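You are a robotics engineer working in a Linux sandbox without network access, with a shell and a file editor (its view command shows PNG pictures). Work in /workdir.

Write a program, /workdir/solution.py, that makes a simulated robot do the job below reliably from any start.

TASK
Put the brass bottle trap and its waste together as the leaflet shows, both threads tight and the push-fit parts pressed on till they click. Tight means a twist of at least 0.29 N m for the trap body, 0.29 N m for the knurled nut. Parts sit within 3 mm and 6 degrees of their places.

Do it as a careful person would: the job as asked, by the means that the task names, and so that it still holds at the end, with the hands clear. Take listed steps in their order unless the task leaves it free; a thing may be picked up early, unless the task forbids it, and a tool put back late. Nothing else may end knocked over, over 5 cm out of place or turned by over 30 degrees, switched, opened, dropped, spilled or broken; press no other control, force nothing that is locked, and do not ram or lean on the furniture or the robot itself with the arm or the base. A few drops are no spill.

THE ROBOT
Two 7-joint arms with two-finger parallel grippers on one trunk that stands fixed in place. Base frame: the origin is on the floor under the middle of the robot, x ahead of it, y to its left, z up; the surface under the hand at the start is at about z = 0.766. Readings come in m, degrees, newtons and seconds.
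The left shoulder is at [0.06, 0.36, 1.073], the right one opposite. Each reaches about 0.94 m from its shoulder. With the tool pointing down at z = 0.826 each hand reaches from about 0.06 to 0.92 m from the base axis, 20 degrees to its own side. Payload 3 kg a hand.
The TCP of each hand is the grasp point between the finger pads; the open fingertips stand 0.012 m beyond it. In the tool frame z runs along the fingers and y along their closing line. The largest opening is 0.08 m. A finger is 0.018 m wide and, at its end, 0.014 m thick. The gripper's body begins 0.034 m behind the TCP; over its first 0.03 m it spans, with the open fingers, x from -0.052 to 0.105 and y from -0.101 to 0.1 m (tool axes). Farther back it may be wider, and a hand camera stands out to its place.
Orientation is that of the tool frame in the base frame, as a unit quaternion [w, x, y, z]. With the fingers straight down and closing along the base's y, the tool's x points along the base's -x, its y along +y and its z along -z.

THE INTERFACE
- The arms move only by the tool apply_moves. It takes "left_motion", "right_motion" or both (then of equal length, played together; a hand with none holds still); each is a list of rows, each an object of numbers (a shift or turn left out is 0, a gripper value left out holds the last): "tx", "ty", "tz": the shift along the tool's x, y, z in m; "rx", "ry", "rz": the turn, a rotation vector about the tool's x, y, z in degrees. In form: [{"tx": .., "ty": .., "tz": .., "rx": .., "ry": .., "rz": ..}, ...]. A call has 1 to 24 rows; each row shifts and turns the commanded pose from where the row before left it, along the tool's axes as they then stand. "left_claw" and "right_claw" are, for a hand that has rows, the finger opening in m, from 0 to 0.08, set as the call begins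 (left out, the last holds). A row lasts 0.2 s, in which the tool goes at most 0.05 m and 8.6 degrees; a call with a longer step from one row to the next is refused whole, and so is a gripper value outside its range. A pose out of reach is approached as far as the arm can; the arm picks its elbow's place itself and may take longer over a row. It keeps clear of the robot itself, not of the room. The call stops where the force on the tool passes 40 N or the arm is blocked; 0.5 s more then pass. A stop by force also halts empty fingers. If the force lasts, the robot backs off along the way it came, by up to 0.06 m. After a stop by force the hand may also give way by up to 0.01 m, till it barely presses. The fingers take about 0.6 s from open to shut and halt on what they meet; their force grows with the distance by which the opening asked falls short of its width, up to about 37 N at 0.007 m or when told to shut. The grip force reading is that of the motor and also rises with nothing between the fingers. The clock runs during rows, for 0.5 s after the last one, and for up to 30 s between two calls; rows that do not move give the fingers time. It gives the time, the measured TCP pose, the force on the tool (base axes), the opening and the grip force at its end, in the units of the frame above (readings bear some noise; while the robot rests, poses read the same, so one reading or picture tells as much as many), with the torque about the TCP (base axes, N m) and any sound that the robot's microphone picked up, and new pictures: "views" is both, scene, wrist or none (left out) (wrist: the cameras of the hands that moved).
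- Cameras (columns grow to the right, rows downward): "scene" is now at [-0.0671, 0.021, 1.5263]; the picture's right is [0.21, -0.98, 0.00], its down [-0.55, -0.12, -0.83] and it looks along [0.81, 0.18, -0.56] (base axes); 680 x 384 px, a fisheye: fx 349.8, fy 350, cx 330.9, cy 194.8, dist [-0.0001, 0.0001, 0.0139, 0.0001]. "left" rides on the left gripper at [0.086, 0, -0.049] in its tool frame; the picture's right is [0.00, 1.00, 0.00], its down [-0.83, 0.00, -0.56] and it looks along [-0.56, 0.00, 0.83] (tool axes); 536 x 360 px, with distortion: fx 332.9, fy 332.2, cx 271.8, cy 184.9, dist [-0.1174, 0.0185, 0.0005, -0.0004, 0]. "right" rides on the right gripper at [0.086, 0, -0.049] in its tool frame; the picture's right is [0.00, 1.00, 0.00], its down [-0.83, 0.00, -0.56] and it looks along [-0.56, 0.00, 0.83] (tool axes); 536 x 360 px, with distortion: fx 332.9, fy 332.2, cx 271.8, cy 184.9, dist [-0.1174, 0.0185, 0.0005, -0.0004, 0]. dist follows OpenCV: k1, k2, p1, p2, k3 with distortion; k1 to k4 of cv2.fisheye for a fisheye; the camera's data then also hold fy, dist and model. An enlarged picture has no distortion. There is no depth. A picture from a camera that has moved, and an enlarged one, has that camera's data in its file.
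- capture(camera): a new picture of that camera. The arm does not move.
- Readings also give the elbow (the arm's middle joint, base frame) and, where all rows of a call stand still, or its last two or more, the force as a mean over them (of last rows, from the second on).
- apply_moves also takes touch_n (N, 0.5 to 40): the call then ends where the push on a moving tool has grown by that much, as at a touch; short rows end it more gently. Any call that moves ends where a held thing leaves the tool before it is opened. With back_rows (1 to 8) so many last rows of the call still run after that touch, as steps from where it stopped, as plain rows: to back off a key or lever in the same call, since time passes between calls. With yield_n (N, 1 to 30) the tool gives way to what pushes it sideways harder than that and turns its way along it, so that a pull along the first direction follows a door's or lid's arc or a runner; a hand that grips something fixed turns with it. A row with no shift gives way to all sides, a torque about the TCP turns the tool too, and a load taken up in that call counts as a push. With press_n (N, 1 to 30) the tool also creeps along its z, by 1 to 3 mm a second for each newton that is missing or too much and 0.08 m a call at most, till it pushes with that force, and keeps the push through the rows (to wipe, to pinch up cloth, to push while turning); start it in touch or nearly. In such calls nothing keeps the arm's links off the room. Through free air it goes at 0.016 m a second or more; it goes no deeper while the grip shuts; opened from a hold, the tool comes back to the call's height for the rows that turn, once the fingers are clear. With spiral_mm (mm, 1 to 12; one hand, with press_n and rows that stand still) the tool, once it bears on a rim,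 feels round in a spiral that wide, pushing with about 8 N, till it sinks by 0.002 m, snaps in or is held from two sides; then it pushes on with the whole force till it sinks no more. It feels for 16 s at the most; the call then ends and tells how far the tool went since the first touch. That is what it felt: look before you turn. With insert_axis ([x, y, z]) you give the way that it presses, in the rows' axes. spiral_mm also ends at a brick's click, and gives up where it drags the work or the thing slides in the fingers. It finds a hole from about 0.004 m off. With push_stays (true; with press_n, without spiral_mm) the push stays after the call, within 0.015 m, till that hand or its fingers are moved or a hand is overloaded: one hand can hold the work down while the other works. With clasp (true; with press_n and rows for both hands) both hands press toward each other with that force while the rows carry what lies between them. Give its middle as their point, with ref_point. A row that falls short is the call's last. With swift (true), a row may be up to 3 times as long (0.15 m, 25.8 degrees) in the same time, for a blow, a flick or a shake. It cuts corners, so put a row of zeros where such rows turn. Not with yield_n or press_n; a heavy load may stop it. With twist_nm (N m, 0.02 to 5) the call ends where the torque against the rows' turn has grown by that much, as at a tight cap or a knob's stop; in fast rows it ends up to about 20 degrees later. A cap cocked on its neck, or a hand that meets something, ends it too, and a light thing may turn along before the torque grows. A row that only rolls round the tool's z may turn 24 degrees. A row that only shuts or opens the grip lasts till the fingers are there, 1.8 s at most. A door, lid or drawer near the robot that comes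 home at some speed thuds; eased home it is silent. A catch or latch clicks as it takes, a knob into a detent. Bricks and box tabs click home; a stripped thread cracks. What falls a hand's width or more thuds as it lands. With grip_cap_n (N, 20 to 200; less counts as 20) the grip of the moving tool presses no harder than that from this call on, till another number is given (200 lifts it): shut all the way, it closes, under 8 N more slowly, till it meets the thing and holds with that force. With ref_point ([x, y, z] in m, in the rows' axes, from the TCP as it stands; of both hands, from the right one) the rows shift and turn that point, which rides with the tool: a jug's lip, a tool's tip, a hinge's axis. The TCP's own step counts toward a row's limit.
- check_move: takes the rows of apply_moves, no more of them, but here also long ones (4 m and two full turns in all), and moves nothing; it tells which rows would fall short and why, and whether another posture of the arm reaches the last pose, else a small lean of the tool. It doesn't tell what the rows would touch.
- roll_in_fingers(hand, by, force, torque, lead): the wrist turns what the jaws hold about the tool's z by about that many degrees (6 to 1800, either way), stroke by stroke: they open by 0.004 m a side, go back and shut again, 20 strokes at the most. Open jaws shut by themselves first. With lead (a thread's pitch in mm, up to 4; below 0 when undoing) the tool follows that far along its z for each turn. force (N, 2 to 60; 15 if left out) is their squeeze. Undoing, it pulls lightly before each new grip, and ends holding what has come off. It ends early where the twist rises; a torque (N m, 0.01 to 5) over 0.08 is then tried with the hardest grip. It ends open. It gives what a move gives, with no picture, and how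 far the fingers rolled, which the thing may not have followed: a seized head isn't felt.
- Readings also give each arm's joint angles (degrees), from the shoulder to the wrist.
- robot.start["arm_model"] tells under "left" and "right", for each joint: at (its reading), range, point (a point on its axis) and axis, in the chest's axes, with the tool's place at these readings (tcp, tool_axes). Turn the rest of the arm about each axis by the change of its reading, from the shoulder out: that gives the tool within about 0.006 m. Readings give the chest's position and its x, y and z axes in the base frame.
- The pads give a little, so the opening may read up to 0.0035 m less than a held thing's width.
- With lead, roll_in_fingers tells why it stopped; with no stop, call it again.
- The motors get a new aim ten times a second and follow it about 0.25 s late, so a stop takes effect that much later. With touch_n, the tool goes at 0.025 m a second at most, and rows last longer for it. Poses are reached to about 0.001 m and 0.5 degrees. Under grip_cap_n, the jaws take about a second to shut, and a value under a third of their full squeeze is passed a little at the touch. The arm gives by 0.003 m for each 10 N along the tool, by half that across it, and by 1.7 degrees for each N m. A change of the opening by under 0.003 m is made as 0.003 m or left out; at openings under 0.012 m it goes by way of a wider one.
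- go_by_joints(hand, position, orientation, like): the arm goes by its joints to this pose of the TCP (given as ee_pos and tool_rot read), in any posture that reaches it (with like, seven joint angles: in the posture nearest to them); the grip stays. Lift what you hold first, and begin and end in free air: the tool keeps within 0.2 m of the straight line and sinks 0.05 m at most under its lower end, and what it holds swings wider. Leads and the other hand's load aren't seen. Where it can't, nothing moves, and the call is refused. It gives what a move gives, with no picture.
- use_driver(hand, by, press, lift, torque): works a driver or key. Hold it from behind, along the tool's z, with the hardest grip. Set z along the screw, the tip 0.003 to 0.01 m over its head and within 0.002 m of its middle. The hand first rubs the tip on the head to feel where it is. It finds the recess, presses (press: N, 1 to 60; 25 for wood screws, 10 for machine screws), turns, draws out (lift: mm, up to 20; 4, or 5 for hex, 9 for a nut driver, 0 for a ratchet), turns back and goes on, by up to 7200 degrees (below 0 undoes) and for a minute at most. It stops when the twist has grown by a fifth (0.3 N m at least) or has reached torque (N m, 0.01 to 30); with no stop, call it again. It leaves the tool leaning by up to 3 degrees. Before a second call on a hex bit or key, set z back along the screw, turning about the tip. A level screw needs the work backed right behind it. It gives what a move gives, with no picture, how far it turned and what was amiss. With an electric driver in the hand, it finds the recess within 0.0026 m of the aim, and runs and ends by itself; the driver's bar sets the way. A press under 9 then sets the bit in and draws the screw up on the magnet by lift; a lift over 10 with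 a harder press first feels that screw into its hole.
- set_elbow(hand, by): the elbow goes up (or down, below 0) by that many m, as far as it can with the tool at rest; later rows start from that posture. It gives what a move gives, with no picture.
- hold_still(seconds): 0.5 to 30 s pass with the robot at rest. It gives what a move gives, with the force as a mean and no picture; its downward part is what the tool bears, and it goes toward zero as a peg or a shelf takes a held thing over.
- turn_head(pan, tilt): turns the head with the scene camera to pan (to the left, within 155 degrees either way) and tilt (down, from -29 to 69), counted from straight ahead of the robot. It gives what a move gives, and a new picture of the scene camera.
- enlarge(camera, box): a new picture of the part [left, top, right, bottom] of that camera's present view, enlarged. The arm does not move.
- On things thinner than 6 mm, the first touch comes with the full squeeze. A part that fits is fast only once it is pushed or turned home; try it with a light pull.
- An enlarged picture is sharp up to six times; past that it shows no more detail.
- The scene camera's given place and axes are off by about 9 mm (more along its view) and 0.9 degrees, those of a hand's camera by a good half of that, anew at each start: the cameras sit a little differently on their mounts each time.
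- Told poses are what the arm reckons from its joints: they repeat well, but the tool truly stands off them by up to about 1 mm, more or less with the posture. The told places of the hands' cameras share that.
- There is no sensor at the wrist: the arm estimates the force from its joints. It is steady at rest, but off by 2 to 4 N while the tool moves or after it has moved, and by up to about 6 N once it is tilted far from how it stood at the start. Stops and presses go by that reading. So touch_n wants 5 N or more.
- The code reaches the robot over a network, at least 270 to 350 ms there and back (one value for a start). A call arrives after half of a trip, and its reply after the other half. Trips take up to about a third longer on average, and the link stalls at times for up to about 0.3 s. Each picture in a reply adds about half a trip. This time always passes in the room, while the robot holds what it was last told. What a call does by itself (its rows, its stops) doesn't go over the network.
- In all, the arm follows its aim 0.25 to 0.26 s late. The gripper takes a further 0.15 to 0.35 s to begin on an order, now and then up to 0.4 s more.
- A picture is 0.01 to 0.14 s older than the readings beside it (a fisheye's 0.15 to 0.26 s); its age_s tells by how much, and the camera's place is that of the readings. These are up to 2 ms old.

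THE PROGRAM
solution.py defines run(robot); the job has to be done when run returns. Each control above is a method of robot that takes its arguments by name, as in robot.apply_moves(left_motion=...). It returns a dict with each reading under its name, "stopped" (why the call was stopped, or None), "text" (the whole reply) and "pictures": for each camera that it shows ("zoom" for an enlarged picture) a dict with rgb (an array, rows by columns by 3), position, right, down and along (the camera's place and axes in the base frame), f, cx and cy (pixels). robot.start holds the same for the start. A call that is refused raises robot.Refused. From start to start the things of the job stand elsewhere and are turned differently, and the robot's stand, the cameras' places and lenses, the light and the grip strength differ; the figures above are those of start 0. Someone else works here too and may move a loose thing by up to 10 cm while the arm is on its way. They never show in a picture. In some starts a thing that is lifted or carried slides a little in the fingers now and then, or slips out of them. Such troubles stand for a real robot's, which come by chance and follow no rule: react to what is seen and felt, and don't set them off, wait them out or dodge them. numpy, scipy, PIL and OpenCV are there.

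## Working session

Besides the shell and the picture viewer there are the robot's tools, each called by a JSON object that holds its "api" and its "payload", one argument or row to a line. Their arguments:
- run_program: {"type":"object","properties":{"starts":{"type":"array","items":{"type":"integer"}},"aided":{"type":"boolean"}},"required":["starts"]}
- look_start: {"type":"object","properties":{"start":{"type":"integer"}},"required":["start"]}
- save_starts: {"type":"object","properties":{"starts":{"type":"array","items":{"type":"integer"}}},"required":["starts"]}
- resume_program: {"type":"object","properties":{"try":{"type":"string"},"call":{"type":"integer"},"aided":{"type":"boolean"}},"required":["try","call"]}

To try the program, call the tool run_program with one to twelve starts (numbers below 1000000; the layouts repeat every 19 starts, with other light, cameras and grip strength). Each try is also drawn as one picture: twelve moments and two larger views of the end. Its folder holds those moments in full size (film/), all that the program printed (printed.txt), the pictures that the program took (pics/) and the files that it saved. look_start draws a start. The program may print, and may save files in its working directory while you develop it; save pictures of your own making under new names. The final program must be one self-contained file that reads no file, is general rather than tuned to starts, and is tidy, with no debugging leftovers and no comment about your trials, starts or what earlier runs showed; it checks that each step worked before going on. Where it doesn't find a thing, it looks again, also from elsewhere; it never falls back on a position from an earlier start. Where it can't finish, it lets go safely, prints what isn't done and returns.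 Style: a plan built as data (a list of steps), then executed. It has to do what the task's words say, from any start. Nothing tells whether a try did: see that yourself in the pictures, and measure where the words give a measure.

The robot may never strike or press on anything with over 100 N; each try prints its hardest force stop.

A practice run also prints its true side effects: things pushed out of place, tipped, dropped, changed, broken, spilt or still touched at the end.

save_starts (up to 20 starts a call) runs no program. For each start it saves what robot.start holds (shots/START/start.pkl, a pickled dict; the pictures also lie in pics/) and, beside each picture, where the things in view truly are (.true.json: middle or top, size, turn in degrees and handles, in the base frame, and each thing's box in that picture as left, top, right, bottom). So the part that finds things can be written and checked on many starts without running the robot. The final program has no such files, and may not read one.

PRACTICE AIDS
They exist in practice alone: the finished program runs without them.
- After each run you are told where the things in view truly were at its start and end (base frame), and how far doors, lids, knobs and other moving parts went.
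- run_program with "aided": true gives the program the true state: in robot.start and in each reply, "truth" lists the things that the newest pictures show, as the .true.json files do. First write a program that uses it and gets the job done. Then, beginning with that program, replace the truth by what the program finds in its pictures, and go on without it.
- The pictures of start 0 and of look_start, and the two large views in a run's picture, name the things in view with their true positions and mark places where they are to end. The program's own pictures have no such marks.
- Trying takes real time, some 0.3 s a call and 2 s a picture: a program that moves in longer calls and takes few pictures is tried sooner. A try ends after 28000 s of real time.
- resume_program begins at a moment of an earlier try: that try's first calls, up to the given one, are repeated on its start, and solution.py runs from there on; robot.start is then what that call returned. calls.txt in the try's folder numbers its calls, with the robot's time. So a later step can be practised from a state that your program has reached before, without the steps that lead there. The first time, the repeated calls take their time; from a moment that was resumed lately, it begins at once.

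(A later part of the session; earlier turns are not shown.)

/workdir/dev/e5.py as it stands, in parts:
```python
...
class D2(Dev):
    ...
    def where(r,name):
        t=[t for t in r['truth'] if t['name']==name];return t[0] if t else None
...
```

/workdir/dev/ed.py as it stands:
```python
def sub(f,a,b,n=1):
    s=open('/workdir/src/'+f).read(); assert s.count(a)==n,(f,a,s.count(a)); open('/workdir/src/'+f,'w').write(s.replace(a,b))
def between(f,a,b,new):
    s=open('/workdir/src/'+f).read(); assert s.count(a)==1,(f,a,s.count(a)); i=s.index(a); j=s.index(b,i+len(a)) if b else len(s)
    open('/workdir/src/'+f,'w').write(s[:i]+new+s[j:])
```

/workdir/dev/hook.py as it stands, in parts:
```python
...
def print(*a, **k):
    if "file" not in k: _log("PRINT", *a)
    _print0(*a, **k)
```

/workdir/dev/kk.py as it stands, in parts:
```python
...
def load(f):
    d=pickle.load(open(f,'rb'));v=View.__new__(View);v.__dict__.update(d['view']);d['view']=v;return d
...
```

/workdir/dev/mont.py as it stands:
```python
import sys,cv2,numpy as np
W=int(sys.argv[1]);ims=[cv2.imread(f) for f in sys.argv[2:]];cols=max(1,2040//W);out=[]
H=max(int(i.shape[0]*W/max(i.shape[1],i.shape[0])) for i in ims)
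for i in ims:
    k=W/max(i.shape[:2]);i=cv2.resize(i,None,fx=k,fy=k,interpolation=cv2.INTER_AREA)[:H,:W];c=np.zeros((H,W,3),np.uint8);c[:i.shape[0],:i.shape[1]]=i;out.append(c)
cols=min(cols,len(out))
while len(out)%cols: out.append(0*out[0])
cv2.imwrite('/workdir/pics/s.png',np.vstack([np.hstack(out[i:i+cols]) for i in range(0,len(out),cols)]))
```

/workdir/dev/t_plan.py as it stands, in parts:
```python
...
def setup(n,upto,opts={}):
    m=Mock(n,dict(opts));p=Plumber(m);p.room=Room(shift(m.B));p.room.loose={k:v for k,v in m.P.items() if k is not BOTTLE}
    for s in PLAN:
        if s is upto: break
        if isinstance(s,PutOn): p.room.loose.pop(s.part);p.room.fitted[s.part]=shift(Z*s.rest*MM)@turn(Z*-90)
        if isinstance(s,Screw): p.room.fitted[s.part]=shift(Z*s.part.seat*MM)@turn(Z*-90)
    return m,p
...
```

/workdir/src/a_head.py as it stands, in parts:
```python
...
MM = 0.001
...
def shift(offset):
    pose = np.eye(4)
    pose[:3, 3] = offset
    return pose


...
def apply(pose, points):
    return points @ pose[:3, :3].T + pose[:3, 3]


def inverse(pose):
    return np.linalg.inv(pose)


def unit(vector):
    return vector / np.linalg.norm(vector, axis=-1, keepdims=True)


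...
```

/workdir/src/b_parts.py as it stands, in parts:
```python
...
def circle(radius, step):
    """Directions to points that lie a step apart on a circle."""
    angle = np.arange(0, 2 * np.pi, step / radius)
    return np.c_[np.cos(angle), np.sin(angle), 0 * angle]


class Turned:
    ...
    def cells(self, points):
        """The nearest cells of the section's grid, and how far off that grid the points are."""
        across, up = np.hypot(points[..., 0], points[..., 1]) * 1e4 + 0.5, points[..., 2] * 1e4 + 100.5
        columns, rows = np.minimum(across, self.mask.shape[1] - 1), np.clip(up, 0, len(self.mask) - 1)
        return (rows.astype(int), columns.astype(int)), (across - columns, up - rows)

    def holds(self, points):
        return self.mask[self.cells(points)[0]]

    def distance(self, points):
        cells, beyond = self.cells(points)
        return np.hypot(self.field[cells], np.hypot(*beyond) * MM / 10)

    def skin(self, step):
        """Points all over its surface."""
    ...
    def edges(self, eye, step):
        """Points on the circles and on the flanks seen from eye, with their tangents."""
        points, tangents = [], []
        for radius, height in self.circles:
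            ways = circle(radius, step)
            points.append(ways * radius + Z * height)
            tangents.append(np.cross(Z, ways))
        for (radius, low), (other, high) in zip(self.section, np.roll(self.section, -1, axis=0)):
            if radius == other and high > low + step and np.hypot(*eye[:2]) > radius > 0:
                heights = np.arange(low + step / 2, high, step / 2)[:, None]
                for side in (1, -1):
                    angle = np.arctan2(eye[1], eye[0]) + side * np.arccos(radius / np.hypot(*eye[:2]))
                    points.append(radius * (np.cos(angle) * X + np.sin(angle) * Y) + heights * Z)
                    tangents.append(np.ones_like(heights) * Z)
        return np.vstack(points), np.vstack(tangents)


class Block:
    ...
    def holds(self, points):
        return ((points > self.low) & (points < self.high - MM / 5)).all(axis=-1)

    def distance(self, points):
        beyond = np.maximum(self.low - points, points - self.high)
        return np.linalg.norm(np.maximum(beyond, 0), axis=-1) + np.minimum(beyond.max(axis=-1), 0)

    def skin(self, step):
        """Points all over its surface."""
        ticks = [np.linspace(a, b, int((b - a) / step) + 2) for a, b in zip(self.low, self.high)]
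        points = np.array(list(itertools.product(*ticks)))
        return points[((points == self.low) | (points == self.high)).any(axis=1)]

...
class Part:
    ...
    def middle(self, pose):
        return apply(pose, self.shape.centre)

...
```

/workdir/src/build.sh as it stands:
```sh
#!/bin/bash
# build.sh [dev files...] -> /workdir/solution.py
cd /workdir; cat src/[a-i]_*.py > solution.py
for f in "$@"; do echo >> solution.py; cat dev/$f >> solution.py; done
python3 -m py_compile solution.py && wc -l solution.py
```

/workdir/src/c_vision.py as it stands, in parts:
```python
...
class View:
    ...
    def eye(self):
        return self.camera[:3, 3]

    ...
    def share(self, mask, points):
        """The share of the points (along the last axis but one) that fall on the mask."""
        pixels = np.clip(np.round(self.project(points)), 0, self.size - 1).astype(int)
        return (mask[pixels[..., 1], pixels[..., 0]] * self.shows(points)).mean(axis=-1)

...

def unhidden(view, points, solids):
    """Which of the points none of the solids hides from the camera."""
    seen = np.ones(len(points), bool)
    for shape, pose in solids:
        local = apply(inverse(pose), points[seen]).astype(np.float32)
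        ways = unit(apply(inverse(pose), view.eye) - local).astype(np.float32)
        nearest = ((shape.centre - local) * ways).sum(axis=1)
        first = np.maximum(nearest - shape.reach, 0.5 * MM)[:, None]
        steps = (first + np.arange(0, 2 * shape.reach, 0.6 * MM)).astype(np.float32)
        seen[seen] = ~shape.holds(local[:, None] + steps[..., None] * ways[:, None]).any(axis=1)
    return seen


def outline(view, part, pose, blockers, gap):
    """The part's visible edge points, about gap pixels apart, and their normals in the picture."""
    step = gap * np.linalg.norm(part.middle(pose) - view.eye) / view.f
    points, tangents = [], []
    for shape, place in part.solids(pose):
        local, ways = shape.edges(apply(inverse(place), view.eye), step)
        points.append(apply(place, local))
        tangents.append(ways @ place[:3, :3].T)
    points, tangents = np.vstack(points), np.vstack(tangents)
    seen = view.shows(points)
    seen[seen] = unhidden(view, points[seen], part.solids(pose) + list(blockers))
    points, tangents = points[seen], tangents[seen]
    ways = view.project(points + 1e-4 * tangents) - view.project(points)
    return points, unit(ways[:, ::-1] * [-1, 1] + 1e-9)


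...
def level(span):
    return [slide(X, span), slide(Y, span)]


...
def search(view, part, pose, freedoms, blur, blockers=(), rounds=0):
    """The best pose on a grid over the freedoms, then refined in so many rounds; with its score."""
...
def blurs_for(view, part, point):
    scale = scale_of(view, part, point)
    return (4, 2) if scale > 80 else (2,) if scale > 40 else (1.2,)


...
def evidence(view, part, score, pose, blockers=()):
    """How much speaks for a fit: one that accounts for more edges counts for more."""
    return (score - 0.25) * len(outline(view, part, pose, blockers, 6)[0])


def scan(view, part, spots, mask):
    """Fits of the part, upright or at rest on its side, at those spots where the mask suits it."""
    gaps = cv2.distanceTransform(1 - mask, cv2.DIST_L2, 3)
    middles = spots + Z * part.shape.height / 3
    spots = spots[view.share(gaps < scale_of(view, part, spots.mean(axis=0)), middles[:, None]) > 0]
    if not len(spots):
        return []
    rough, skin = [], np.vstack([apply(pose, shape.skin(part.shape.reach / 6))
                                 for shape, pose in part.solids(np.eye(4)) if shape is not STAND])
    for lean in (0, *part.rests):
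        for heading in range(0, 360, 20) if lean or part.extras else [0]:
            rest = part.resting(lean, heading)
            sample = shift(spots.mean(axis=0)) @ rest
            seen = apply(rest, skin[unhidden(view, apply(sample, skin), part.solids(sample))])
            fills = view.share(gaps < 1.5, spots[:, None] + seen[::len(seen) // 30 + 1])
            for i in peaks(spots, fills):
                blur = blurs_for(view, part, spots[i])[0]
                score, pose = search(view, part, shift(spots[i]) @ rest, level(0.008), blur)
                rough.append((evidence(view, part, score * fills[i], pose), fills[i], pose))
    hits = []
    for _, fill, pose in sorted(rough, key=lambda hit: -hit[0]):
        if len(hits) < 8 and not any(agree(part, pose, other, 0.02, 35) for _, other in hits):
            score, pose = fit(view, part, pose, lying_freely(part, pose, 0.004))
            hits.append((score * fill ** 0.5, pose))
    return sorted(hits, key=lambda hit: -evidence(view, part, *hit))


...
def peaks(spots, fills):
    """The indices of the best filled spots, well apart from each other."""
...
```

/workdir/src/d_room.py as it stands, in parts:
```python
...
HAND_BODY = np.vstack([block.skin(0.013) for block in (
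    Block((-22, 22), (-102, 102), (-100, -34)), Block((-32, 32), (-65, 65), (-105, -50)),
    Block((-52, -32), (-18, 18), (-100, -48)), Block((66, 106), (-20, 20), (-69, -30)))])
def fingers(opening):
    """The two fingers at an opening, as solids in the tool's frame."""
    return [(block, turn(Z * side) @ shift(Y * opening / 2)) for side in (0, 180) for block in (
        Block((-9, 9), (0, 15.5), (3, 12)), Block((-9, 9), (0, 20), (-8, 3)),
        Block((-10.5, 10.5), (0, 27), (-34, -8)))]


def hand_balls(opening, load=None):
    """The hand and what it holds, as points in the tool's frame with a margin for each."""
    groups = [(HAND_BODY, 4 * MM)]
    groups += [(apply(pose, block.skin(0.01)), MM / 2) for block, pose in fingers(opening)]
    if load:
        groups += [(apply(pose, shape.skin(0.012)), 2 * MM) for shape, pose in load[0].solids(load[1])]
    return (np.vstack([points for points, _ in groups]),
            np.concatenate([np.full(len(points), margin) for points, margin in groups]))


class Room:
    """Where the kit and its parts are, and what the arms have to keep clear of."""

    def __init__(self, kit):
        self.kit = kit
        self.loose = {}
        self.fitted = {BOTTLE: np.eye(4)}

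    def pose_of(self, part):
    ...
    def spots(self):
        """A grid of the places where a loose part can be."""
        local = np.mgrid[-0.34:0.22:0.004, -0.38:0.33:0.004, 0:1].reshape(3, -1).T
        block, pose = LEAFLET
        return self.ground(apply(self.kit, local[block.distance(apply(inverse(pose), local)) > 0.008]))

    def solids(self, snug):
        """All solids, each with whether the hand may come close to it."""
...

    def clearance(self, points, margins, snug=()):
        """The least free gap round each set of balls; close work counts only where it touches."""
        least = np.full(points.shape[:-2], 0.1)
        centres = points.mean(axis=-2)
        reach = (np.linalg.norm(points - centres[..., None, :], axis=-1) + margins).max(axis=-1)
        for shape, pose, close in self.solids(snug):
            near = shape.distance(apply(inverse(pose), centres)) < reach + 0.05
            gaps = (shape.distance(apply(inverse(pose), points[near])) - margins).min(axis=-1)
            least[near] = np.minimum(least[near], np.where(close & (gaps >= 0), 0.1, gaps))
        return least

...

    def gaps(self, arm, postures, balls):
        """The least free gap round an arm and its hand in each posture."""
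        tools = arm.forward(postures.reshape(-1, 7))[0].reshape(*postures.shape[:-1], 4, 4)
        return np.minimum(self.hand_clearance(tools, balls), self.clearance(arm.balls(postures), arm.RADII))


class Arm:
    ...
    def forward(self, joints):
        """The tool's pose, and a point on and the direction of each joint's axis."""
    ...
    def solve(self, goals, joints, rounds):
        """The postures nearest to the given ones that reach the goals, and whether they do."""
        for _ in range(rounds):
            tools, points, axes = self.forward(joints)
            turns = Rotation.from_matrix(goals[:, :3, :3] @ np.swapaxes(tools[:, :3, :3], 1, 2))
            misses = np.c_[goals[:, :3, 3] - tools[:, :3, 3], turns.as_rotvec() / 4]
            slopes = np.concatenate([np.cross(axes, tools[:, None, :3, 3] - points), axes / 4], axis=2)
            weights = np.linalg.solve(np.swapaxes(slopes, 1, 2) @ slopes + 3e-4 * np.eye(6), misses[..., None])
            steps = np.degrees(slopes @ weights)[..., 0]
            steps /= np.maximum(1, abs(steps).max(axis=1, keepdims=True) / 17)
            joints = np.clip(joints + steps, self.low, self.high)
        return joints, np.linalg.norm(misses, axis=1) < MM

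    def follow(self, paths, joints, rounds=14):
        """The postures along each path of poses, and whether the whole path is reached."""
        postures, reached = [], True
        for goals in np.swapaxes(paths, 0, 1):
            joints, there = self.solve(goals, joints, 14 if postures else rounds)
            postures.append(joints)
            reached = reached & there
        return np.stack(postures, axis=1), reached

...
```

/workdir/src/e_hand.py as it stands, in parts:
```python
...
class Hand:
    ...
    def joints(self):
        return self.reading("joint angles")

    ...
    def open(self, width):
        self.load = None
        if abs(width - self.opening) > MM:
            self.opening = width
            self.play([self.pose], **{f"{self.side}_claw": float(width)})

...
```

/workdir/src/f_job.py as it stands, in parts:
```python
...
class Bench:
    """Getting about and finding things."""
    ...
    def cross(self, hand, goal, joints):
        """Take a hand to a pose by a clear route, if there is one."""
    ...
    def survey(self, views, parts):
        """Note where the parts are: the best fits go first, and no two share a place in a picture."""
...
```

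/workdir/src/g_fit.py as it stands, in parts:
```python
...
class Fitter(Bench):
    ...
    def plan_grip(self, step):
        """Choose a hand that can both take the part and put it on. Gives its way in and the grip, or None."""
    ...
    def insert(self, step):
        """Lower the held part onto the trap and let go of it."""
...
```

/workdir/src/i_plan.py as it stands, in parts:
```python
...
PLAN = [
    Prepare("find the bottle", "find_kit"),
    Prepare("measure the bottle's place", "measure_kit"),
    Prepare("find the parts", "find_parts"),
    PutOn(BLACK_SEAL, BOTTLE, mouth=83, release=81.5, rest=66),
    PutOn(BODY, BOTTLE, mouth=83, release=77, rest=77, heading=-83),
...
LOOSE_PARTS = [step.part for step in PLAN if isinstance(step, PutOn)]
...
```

```bash
cd /workdir/dev; cat > t_prof.py <<'EOF'
exec(open('/workdir/dev/t_plan.py').read().split("if __name__=='__main__':\n  step")[0])
import cProfile,pstats
pr=cProfile.Profile()
for i in (8,10,13):
    m,p=setup(0,PLAN[i]);pr.enable();p.plan_grip(PLAN[i]);pr.disable()
pstats.Stats(pr).sort_stats('cumtime').print_stats(22)
print(len(hand_balls(.05)[0]))
EOF
python3 t_prof.py | tail -32 | cut -c1-150
cat > t_prof2.py <<'EOF'
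from kk import *
import cProfile,pstats,time
fs=sorted(glob.glob('/workdir/runs/018_start9/k*_survey.pkl'))[:4];ds=[load(f) for f in fs]
b=Bench.__new__(Bench);b.room=Room(ds[0]['state']['kit']);b.misses=[]
pr=cProfile.Profile();t=time.process_time();t1=time.time();pr.enable();b.survey([d['view'] for d in ds],LOOSE_PARTS);pr.disable();print(time.process_time()-t,time.time()-t1)
pstats.Stats(pr).sort_stats('cumtime').print_stats(22)
for p,T in b.room.loose.items(): print(p.name,p.middle(T)*1e3)
print(ds[0]['view'].rgb.shape,len(b.room.spots()))
EOF
python3 t_prof2.py | cut -c1-150
```

```text
         1545456 function calls in 53.682 seconds

   Ordered by: cumulative time
   List reduced from 173 to 22 due to restriction <22>

   ncalls  tottime  percall  cumtime  percall filename:lineno(function)
        3    0.080    0.027   53.682   17.894 /workdir/solution.py:1205(plan_grip)
       96    0.067    0.001   52.046    0.542 /workdir/solution.py:703(best_option)
       88    2.399    0.027   35.917    0.408 /workdir/solution.py:605(clearance)
       36    0.608    0.017   34.188    0.950 /workdir/solution.py:616(hand_clearance)
     2288    7.922    0.003   15.672    0.007 /workdir/solution.py:113(distance)
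       52    0.006    0.000   15.132    0.291 /workdir/solution.py:671(follow)
      178    4.118    0.023   15.122    0.085 /workdir/solution.py:658(solve)
     2112    2.815    0.001    8.411    0.004 /workdir/solution.py:153(distance)
     2288    6.143    0.003    7.750    0.003 /workdir/solution.py:104(cells)
    10169    7.723    0.001    7.723    0.001 /workdir/solution.py:40(apply)
     3636    5.752    0.002    6.619    0.002 /workdir/solution.py:645(forward)
    29230    6.496    0.000    6.496    0.000 {method 'reduce' of 'numpy.ufunc' objects}
     5836    0.023    0.000    3.467    0.001 {method 'max' of 'numpy.ndarray' objects}
    29165    1.389    0.000    1.389    0.000 {method 'astype' of 'numpy.ndarray' objects}
     3240    0.214    0.000    0.875    0.000 /workdir/solution.py:1163(grip_on)


1020
176.95027812400002 180.94826912879944
         19924637 function calls (19904717 primitive calls) in 180.945 seconds

   Ordered by: cumulative time
   List reduced from 186 to 22 due to restriction <22>

   ncalls  tottime  percall  cumtime  percall filename:lineno(function)
        1    0.091    0.091  180.945  180.945 S:1079(survey)
       40    4.402    0.110  175.352    4.384 S:446(scan)
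     9862    2.945    0.000  112.223    0.011 S:356(outline)
     4932    3.444    0.001   77.047    0.016 S:390(search)
    10400   26.150    0.003   58.371    0.006 S:343(unhidden)
     4930    0.082    0.000   54.660    0.011 S:441(evidence)
    10606    7.703    0.001   42.630    0.004 S:126(edges)
      588    1.827    0.003   33.879    0.058 S:300(share)
    40674   14.691    0.000   32.516    0.001 S:285(project)
    11216    8.073    0.001   26.293    0.002 S:110(holds)
    10450    2.529    0.000   19.621    0.002 S:289(shows)
    11216   14.412    0.001   18.221    0.002 S:104(cells)
   103932   14.804    0.000   14.804    0.000 S:40(apply)
   125733    2.759    0.000   13.642    0.000 S:75(circle)
      279    0.013    0.000   10.849    0.039 S:428(fit)
     9408    1.186    0.000    8.643    0.001 S:325(agreement)
    73714    0.545    0.000    8.170    0.000 S:44(inverse)


waste body [636.57 -46.4  800.1 ]
white seal [ 638.12 -134.66  786.1 ]
black seal [629.5  205.63 785.6 ]
knurled nut [ 720.5  -109.59  784.6 ]
blue washer [702.  214.6 786.6]
trap body [776.42 234.08 808.1 ]
inlet tube [843.65 180.37 830.1 ]
flange [ 640.38 -222.8   784.1 ]
dome [ 722.64 -197.65  783.6 ]
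hair catcher [717.24 -36.88 793.1 ]
(680, 680, 3) 21654
```

```bash
cd /workdir/dev; cat > /tmp/e2.py <<'EOF'
import sys; sys.path.insert(0,'/workdir/dev')
from ed import *
between('d_room.py','def hand_balls(','class Room:','''def hand_balls(opening, load=None):
    """The hand and what it holds, as bunches of points in the tool's frame with a margin for each."""
    groups = [(HAND_BODY, 4 * MM)]
    groups += [(apply(pose, block.skin(0.01)), MM / 2) for block, pose in fingers(opening)]
    if load:
        groups += [(apply(pose, shape.skin(0.012)), 2 * MM) for shape, pose in load[0].solids(load[1])]
    balls = np.vstack([np.c_[points, np.full(len(points), margin)] for points, margin in groups])
    bunches = [np.resize(balls, (len(balls) // 32 * 32 + 32, 4))]
    while len(bunches) < 32:
        bunches = [half for bunch in bunches
                   for half in np.split(bunch[bunch[:, np.ptp(bunch, axis=0).argmax()].argsort()], 2)]
    return np.array(bunches)[..., :3], np.array(bunches)[..., 3]


''')
between('d_room.py','    def clearance(self, points','    def gaps(self','''    def clearance(self, points, margins, snug=(), enough=0.04):
        """The least free gap round each set of balls; close work counts only where it touches."""
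        least = np.full(points.shape[:-2], enough)
        margins, centres = np.broadcast_to(margins, points.shape[:-1]), points.mean(axis=-2)
        reach = (np.linalg.norm(points - centres[..., None, :], axis=-1) + margins).max(axis=-1)
        for shape, pose, close in self.solids(snug):
            near = shape.distance(apply(inverse(pose), centres)) < reach + (0 if close else least)
            gaps = (shape.distance(apply(inverse(pose), points[near])) - margins[near]).min(axis=-1)
            least[near] = np.minimum(least[near], np.where(close & (gaps >= 0), enough, gaps))
        return least

    def hand_clearance(self, poses, balls, snug=()):
        """The least free gap round a hand in each of the poses."""
        poses = poses[..., None, :, :]
        points = balls[0] @ np.swapaxes(poses[..., :3, :3], -1, -2) + poses[..., None, :3, 3]
        return self.clearance(points, balls[1], snug, 0.02).min(axis=-1)

''')
between('d_room.py','        for _ in range(rounds):\n            tools, points','    def follow(','''        joints, off = joints.copy(), np.ones(len(joints), bool)
        for _ in range(rounds):
            tools, points, axes = self.forward(joints[off])
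            turns = Rotation.from_matrix(goals[off, :3, :3] @ np.swapaxes(tools[:, :3, :3], 1, 2))
            misses = np.c_[goals[off, :3, 3] - tools[:, :3, 3], turns.as_rotvec() / 4]
            slopes = np.concatenate([np.cross(axes, tools[:, None, :3, 3] - points), axes / 4], axis=2)
            weights = np.linalg.solve(np.swapaxes(slopes, 1, 2) @ slopes + 3e-4 * np.eye(6), misses[..., None])
            steps = np.degrees(slopes @ weights)[..., 0]
            steps /= np.maximum(1, abs(steps).max(axis=1, keepdims=True) / 17)
            joints[off] = np.clip(joints[off] + steps, self.low, self.high)
            off[off] = np.linalg.norm(misses, axis=1) > MM
            if not off.any():
                break
        return joints, ~off

''')
sub('d_room.py','near = shape.distance(apply(inverse(pose), centres)) < reach + (0 if close else least)','near = shape.distance(apply(inverse(pose), centres)) < reach + np.maximum(least, 0) * (not close)')
sub('c_vision.py','''            fills = view.share(gaps < 1.5, spots[:, None] + seen[::len(seen) // 30 + 1])
            for i in peaks(spots, fills):
                blur = blurs_for(view, part, spots[i])[0]
                score, pose = search(view, part, shift(spots[i]) @ rest, level(0.008), blur)
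                rough.append((evidence(view, part, score * fills[i], pose), fills[i], pose))
''','''            seen = seen[::len(seen) // 30 + 1]
            fills = view.share(gaps < 1.5, spots[:, None] + seen[::5])
            fills[fills > 0.3] = view.share(gaps < 1.5, spots[fills > 0.3, None] + seen)
            for i in peaks(spots, fills):
                blur = blurs_for(view, part, spots[i])[0]
                score, pose = search(view, part, shift(spots[i]) @ rest, level(0.008), blur)
                if score * fills[i] > 0.25:
                    rough.append((evidence(view, part, score * fills[i], pose), fills[i], pose))
''')
sub('a_head.py','''    return points @ pose[:3, :3].T + pose[:3, 3]''','''    return (points.reshape(-1, 3) @ pose[:3, :3].T + pose[:3, 3]).reshape(points.shape)''')
sub('b_parts.py','''    return np.c_[np.cos(angle), np.sin(angle), 0 * angle]''','''    return np.array([np.cos(angle), np.sin(angle), 0 * angle]).T''')
sub('b_parts.py','tangents.append(np.cross(Z, ways))','tangents.append(ways[:, [1, 0, 2]] * [-1, 1, 0])')
sub('b_parts.py','''        across, up = np.hypot(points[..., 0], points[..., 1]) * 1e4 + 0.5, points[..., 2] * 1e4 + 100.5
''','''        across = np.sqrt(points[..., 0] ** 2 + points[..., 1] ** 2) * 1e4 + 0.5
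        up = points[..., 2] * 1e4 + 100.5
''')
sub('b_parts.py','''        cells, beyond = self.cells(points)
        return np.hypot(self.field[cells], np.hypot(*beyond) * MM / 10)''','''        cells, (across, up) = self.cells(points)
        return np.sqrt(self.field[cells] ** 2 + (across ** 2 + up ** 2) * (MM / 10) ** 2)''')
between('c_vision.py','def unhidden(','def outline(','''def unhidden(view, points, solids):
    """Which of the points none of the solids hides from the camera."""
    seen = np.ones(len(points), bool)
    for shape, pose in solids:
        local = apply(inverse(pose), points)
        ways = unit(apply(inverse(pose), view.eye) - local)
        nearest = ((shape.centre - local) * ways).sum(axis=1)
        chord = shape.reach ** 2 + nearest ** 2 - ((shape.centre - local) ** 2).sum(axis=1)
        for offset in (0, 1.2 * MM, 0.6 * MM, 1.8 * MM):
            rays = seen & (chord > 0)
            first = np.maximum(nearest[rays] - np.sqrt(chord[rays]), 0.5 * MM) + offset
            steps = (first + np.arange(0, 2 * shape.reach, 2.4 * MM)[:, None]).astype(np.float32)
            probes = local[rays].T.astype(np.float32)[:, None] + steps * ways[rays].T.astype(np.float32)[:, None]
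            seen[rays] = ~shape.holds(np.moveaxis(probes, 0, -1)).any(axis=0)
    return seen


''')
EOF
cp -r ../src /tmp/src_before_speed; python3 /tmp/e2.py; ../src/build.sh; python3 t_prof.py | tail -32 | cut -c1-120 | head -16;python3 t_prof2.py | cut -c1-120
```

```text
1657 solution.py
         1721748 function calls in 24.046 seconds

   Ordered by: cumulative time
   List reduced from 193 to 22 due to restriction <22>

   ncalls  tottime  percall  cumtime  percall filename:lineno(function)
        3    0.098    0.033   24.046    8.015 /workdir/solution.py:1222(plan_grip)
       96    0.085    0.001   21.750    0.227 /workdir/solution.py:720(best_option)
       52    0.008    0.000   12.160    0.234 /workdir/solution.py:688(follow)
      178    3.288    0.018   12.147    0.068 /workdir/solution.py:671(solve)
       88    1.331    0.015    8.404    0.096 /workdir/solution.py:617(clearance)
       36    0.724    0.020    7.306    0.203 /workdir/solution.py:628(hand_clearance)
     3636    3.967    0.001    4.744    0.001 /workdir/solution.py:658(forward)
    42208    2.628    0.000    2.628    0.000 {method 'reduce' of 'numpy.ufunc' objects}
     2112    0.730    0.000    2.080    0.001 /workdir/solution.py:154(distance)
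     2288    0.696    0.000    1.694    0.001 /workdir/solution.py:114(distance)
81.980613839 82.07547378540039
         5720721 function calls (5719001 primitive calls) in 82.075 seconds

   Ordered by: cumulative time
   List reduced from 186 to 22 due to restriction <22>

   ncalls  tottime  percall  cumtime  percall filename:lineno(function)
        1    0.067    0.067   82.075   82.075 S:1096(survey)
       40    2.549    0.064   79.445    1.986 S:451(scan)
     4739    2.899    0.001   50.848    0.011 S:395(search)
     5870    1.363    0.000   40.694    0.007 S:361(outline)
     6408   10.956    0.002   26.402    0.004 S:344(unhidden)
    29388    6.171    0.000   13.881    0.000 S:286(project)
     1126    0.851    0.001   13.315    0.012 S:301(share)
    27684    3.815    0.000    9.552    0.000 S:111(holds)
     6311    4.825    0.001    8.758    0.001 S:127(edges)
     6996    1.105    0.000    8.322    0.001 S:290(shows)
     7811    0.974    0.000    8.049    0.001 S:326(agreement)
     1131    0.015    0.000    7.098    0.006 S:446(evidence)
    70229    5.713    0.000    6.100    0.000 S:40(apply)
    27684    3.616    0.000    5.737    0.000 S:104(cells)
      192    0.010    0.000    5.641    0.029 S:433(fit)
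   110567    4.970    0.000    4.970    0.000 {method 'reduce' of 'numpy.ufunc' objects}
    49543    0.315    0.000    4.857    0.000 S:44(inverse)
     7811    3.004    0.000    3.004    0.000 {remap}
42386/40666    0.176    0.000    2.578    0.000 {built-in method builtins.sorted}


waste body [636.57 -46.4  800.1 ]
white seal [ 638.12 -134.66  786.1 ]
black seal [629.5  205.63 785.6 ]
knurled nut [ 720.5  -109.59  784.6 ]
blue washer [702.  214.6 786.6]
trap body [776.42 234.08 808.1 ]
inlet tube [843.65 180.37 830.1 ]
flange [ 640.38 -222.8   784.1 ]
dome [ 722.64 -197.65  783.6 ]
hair catcher [717.24 -36.88 793.1 ]
(680, 680, 3) 21654
```

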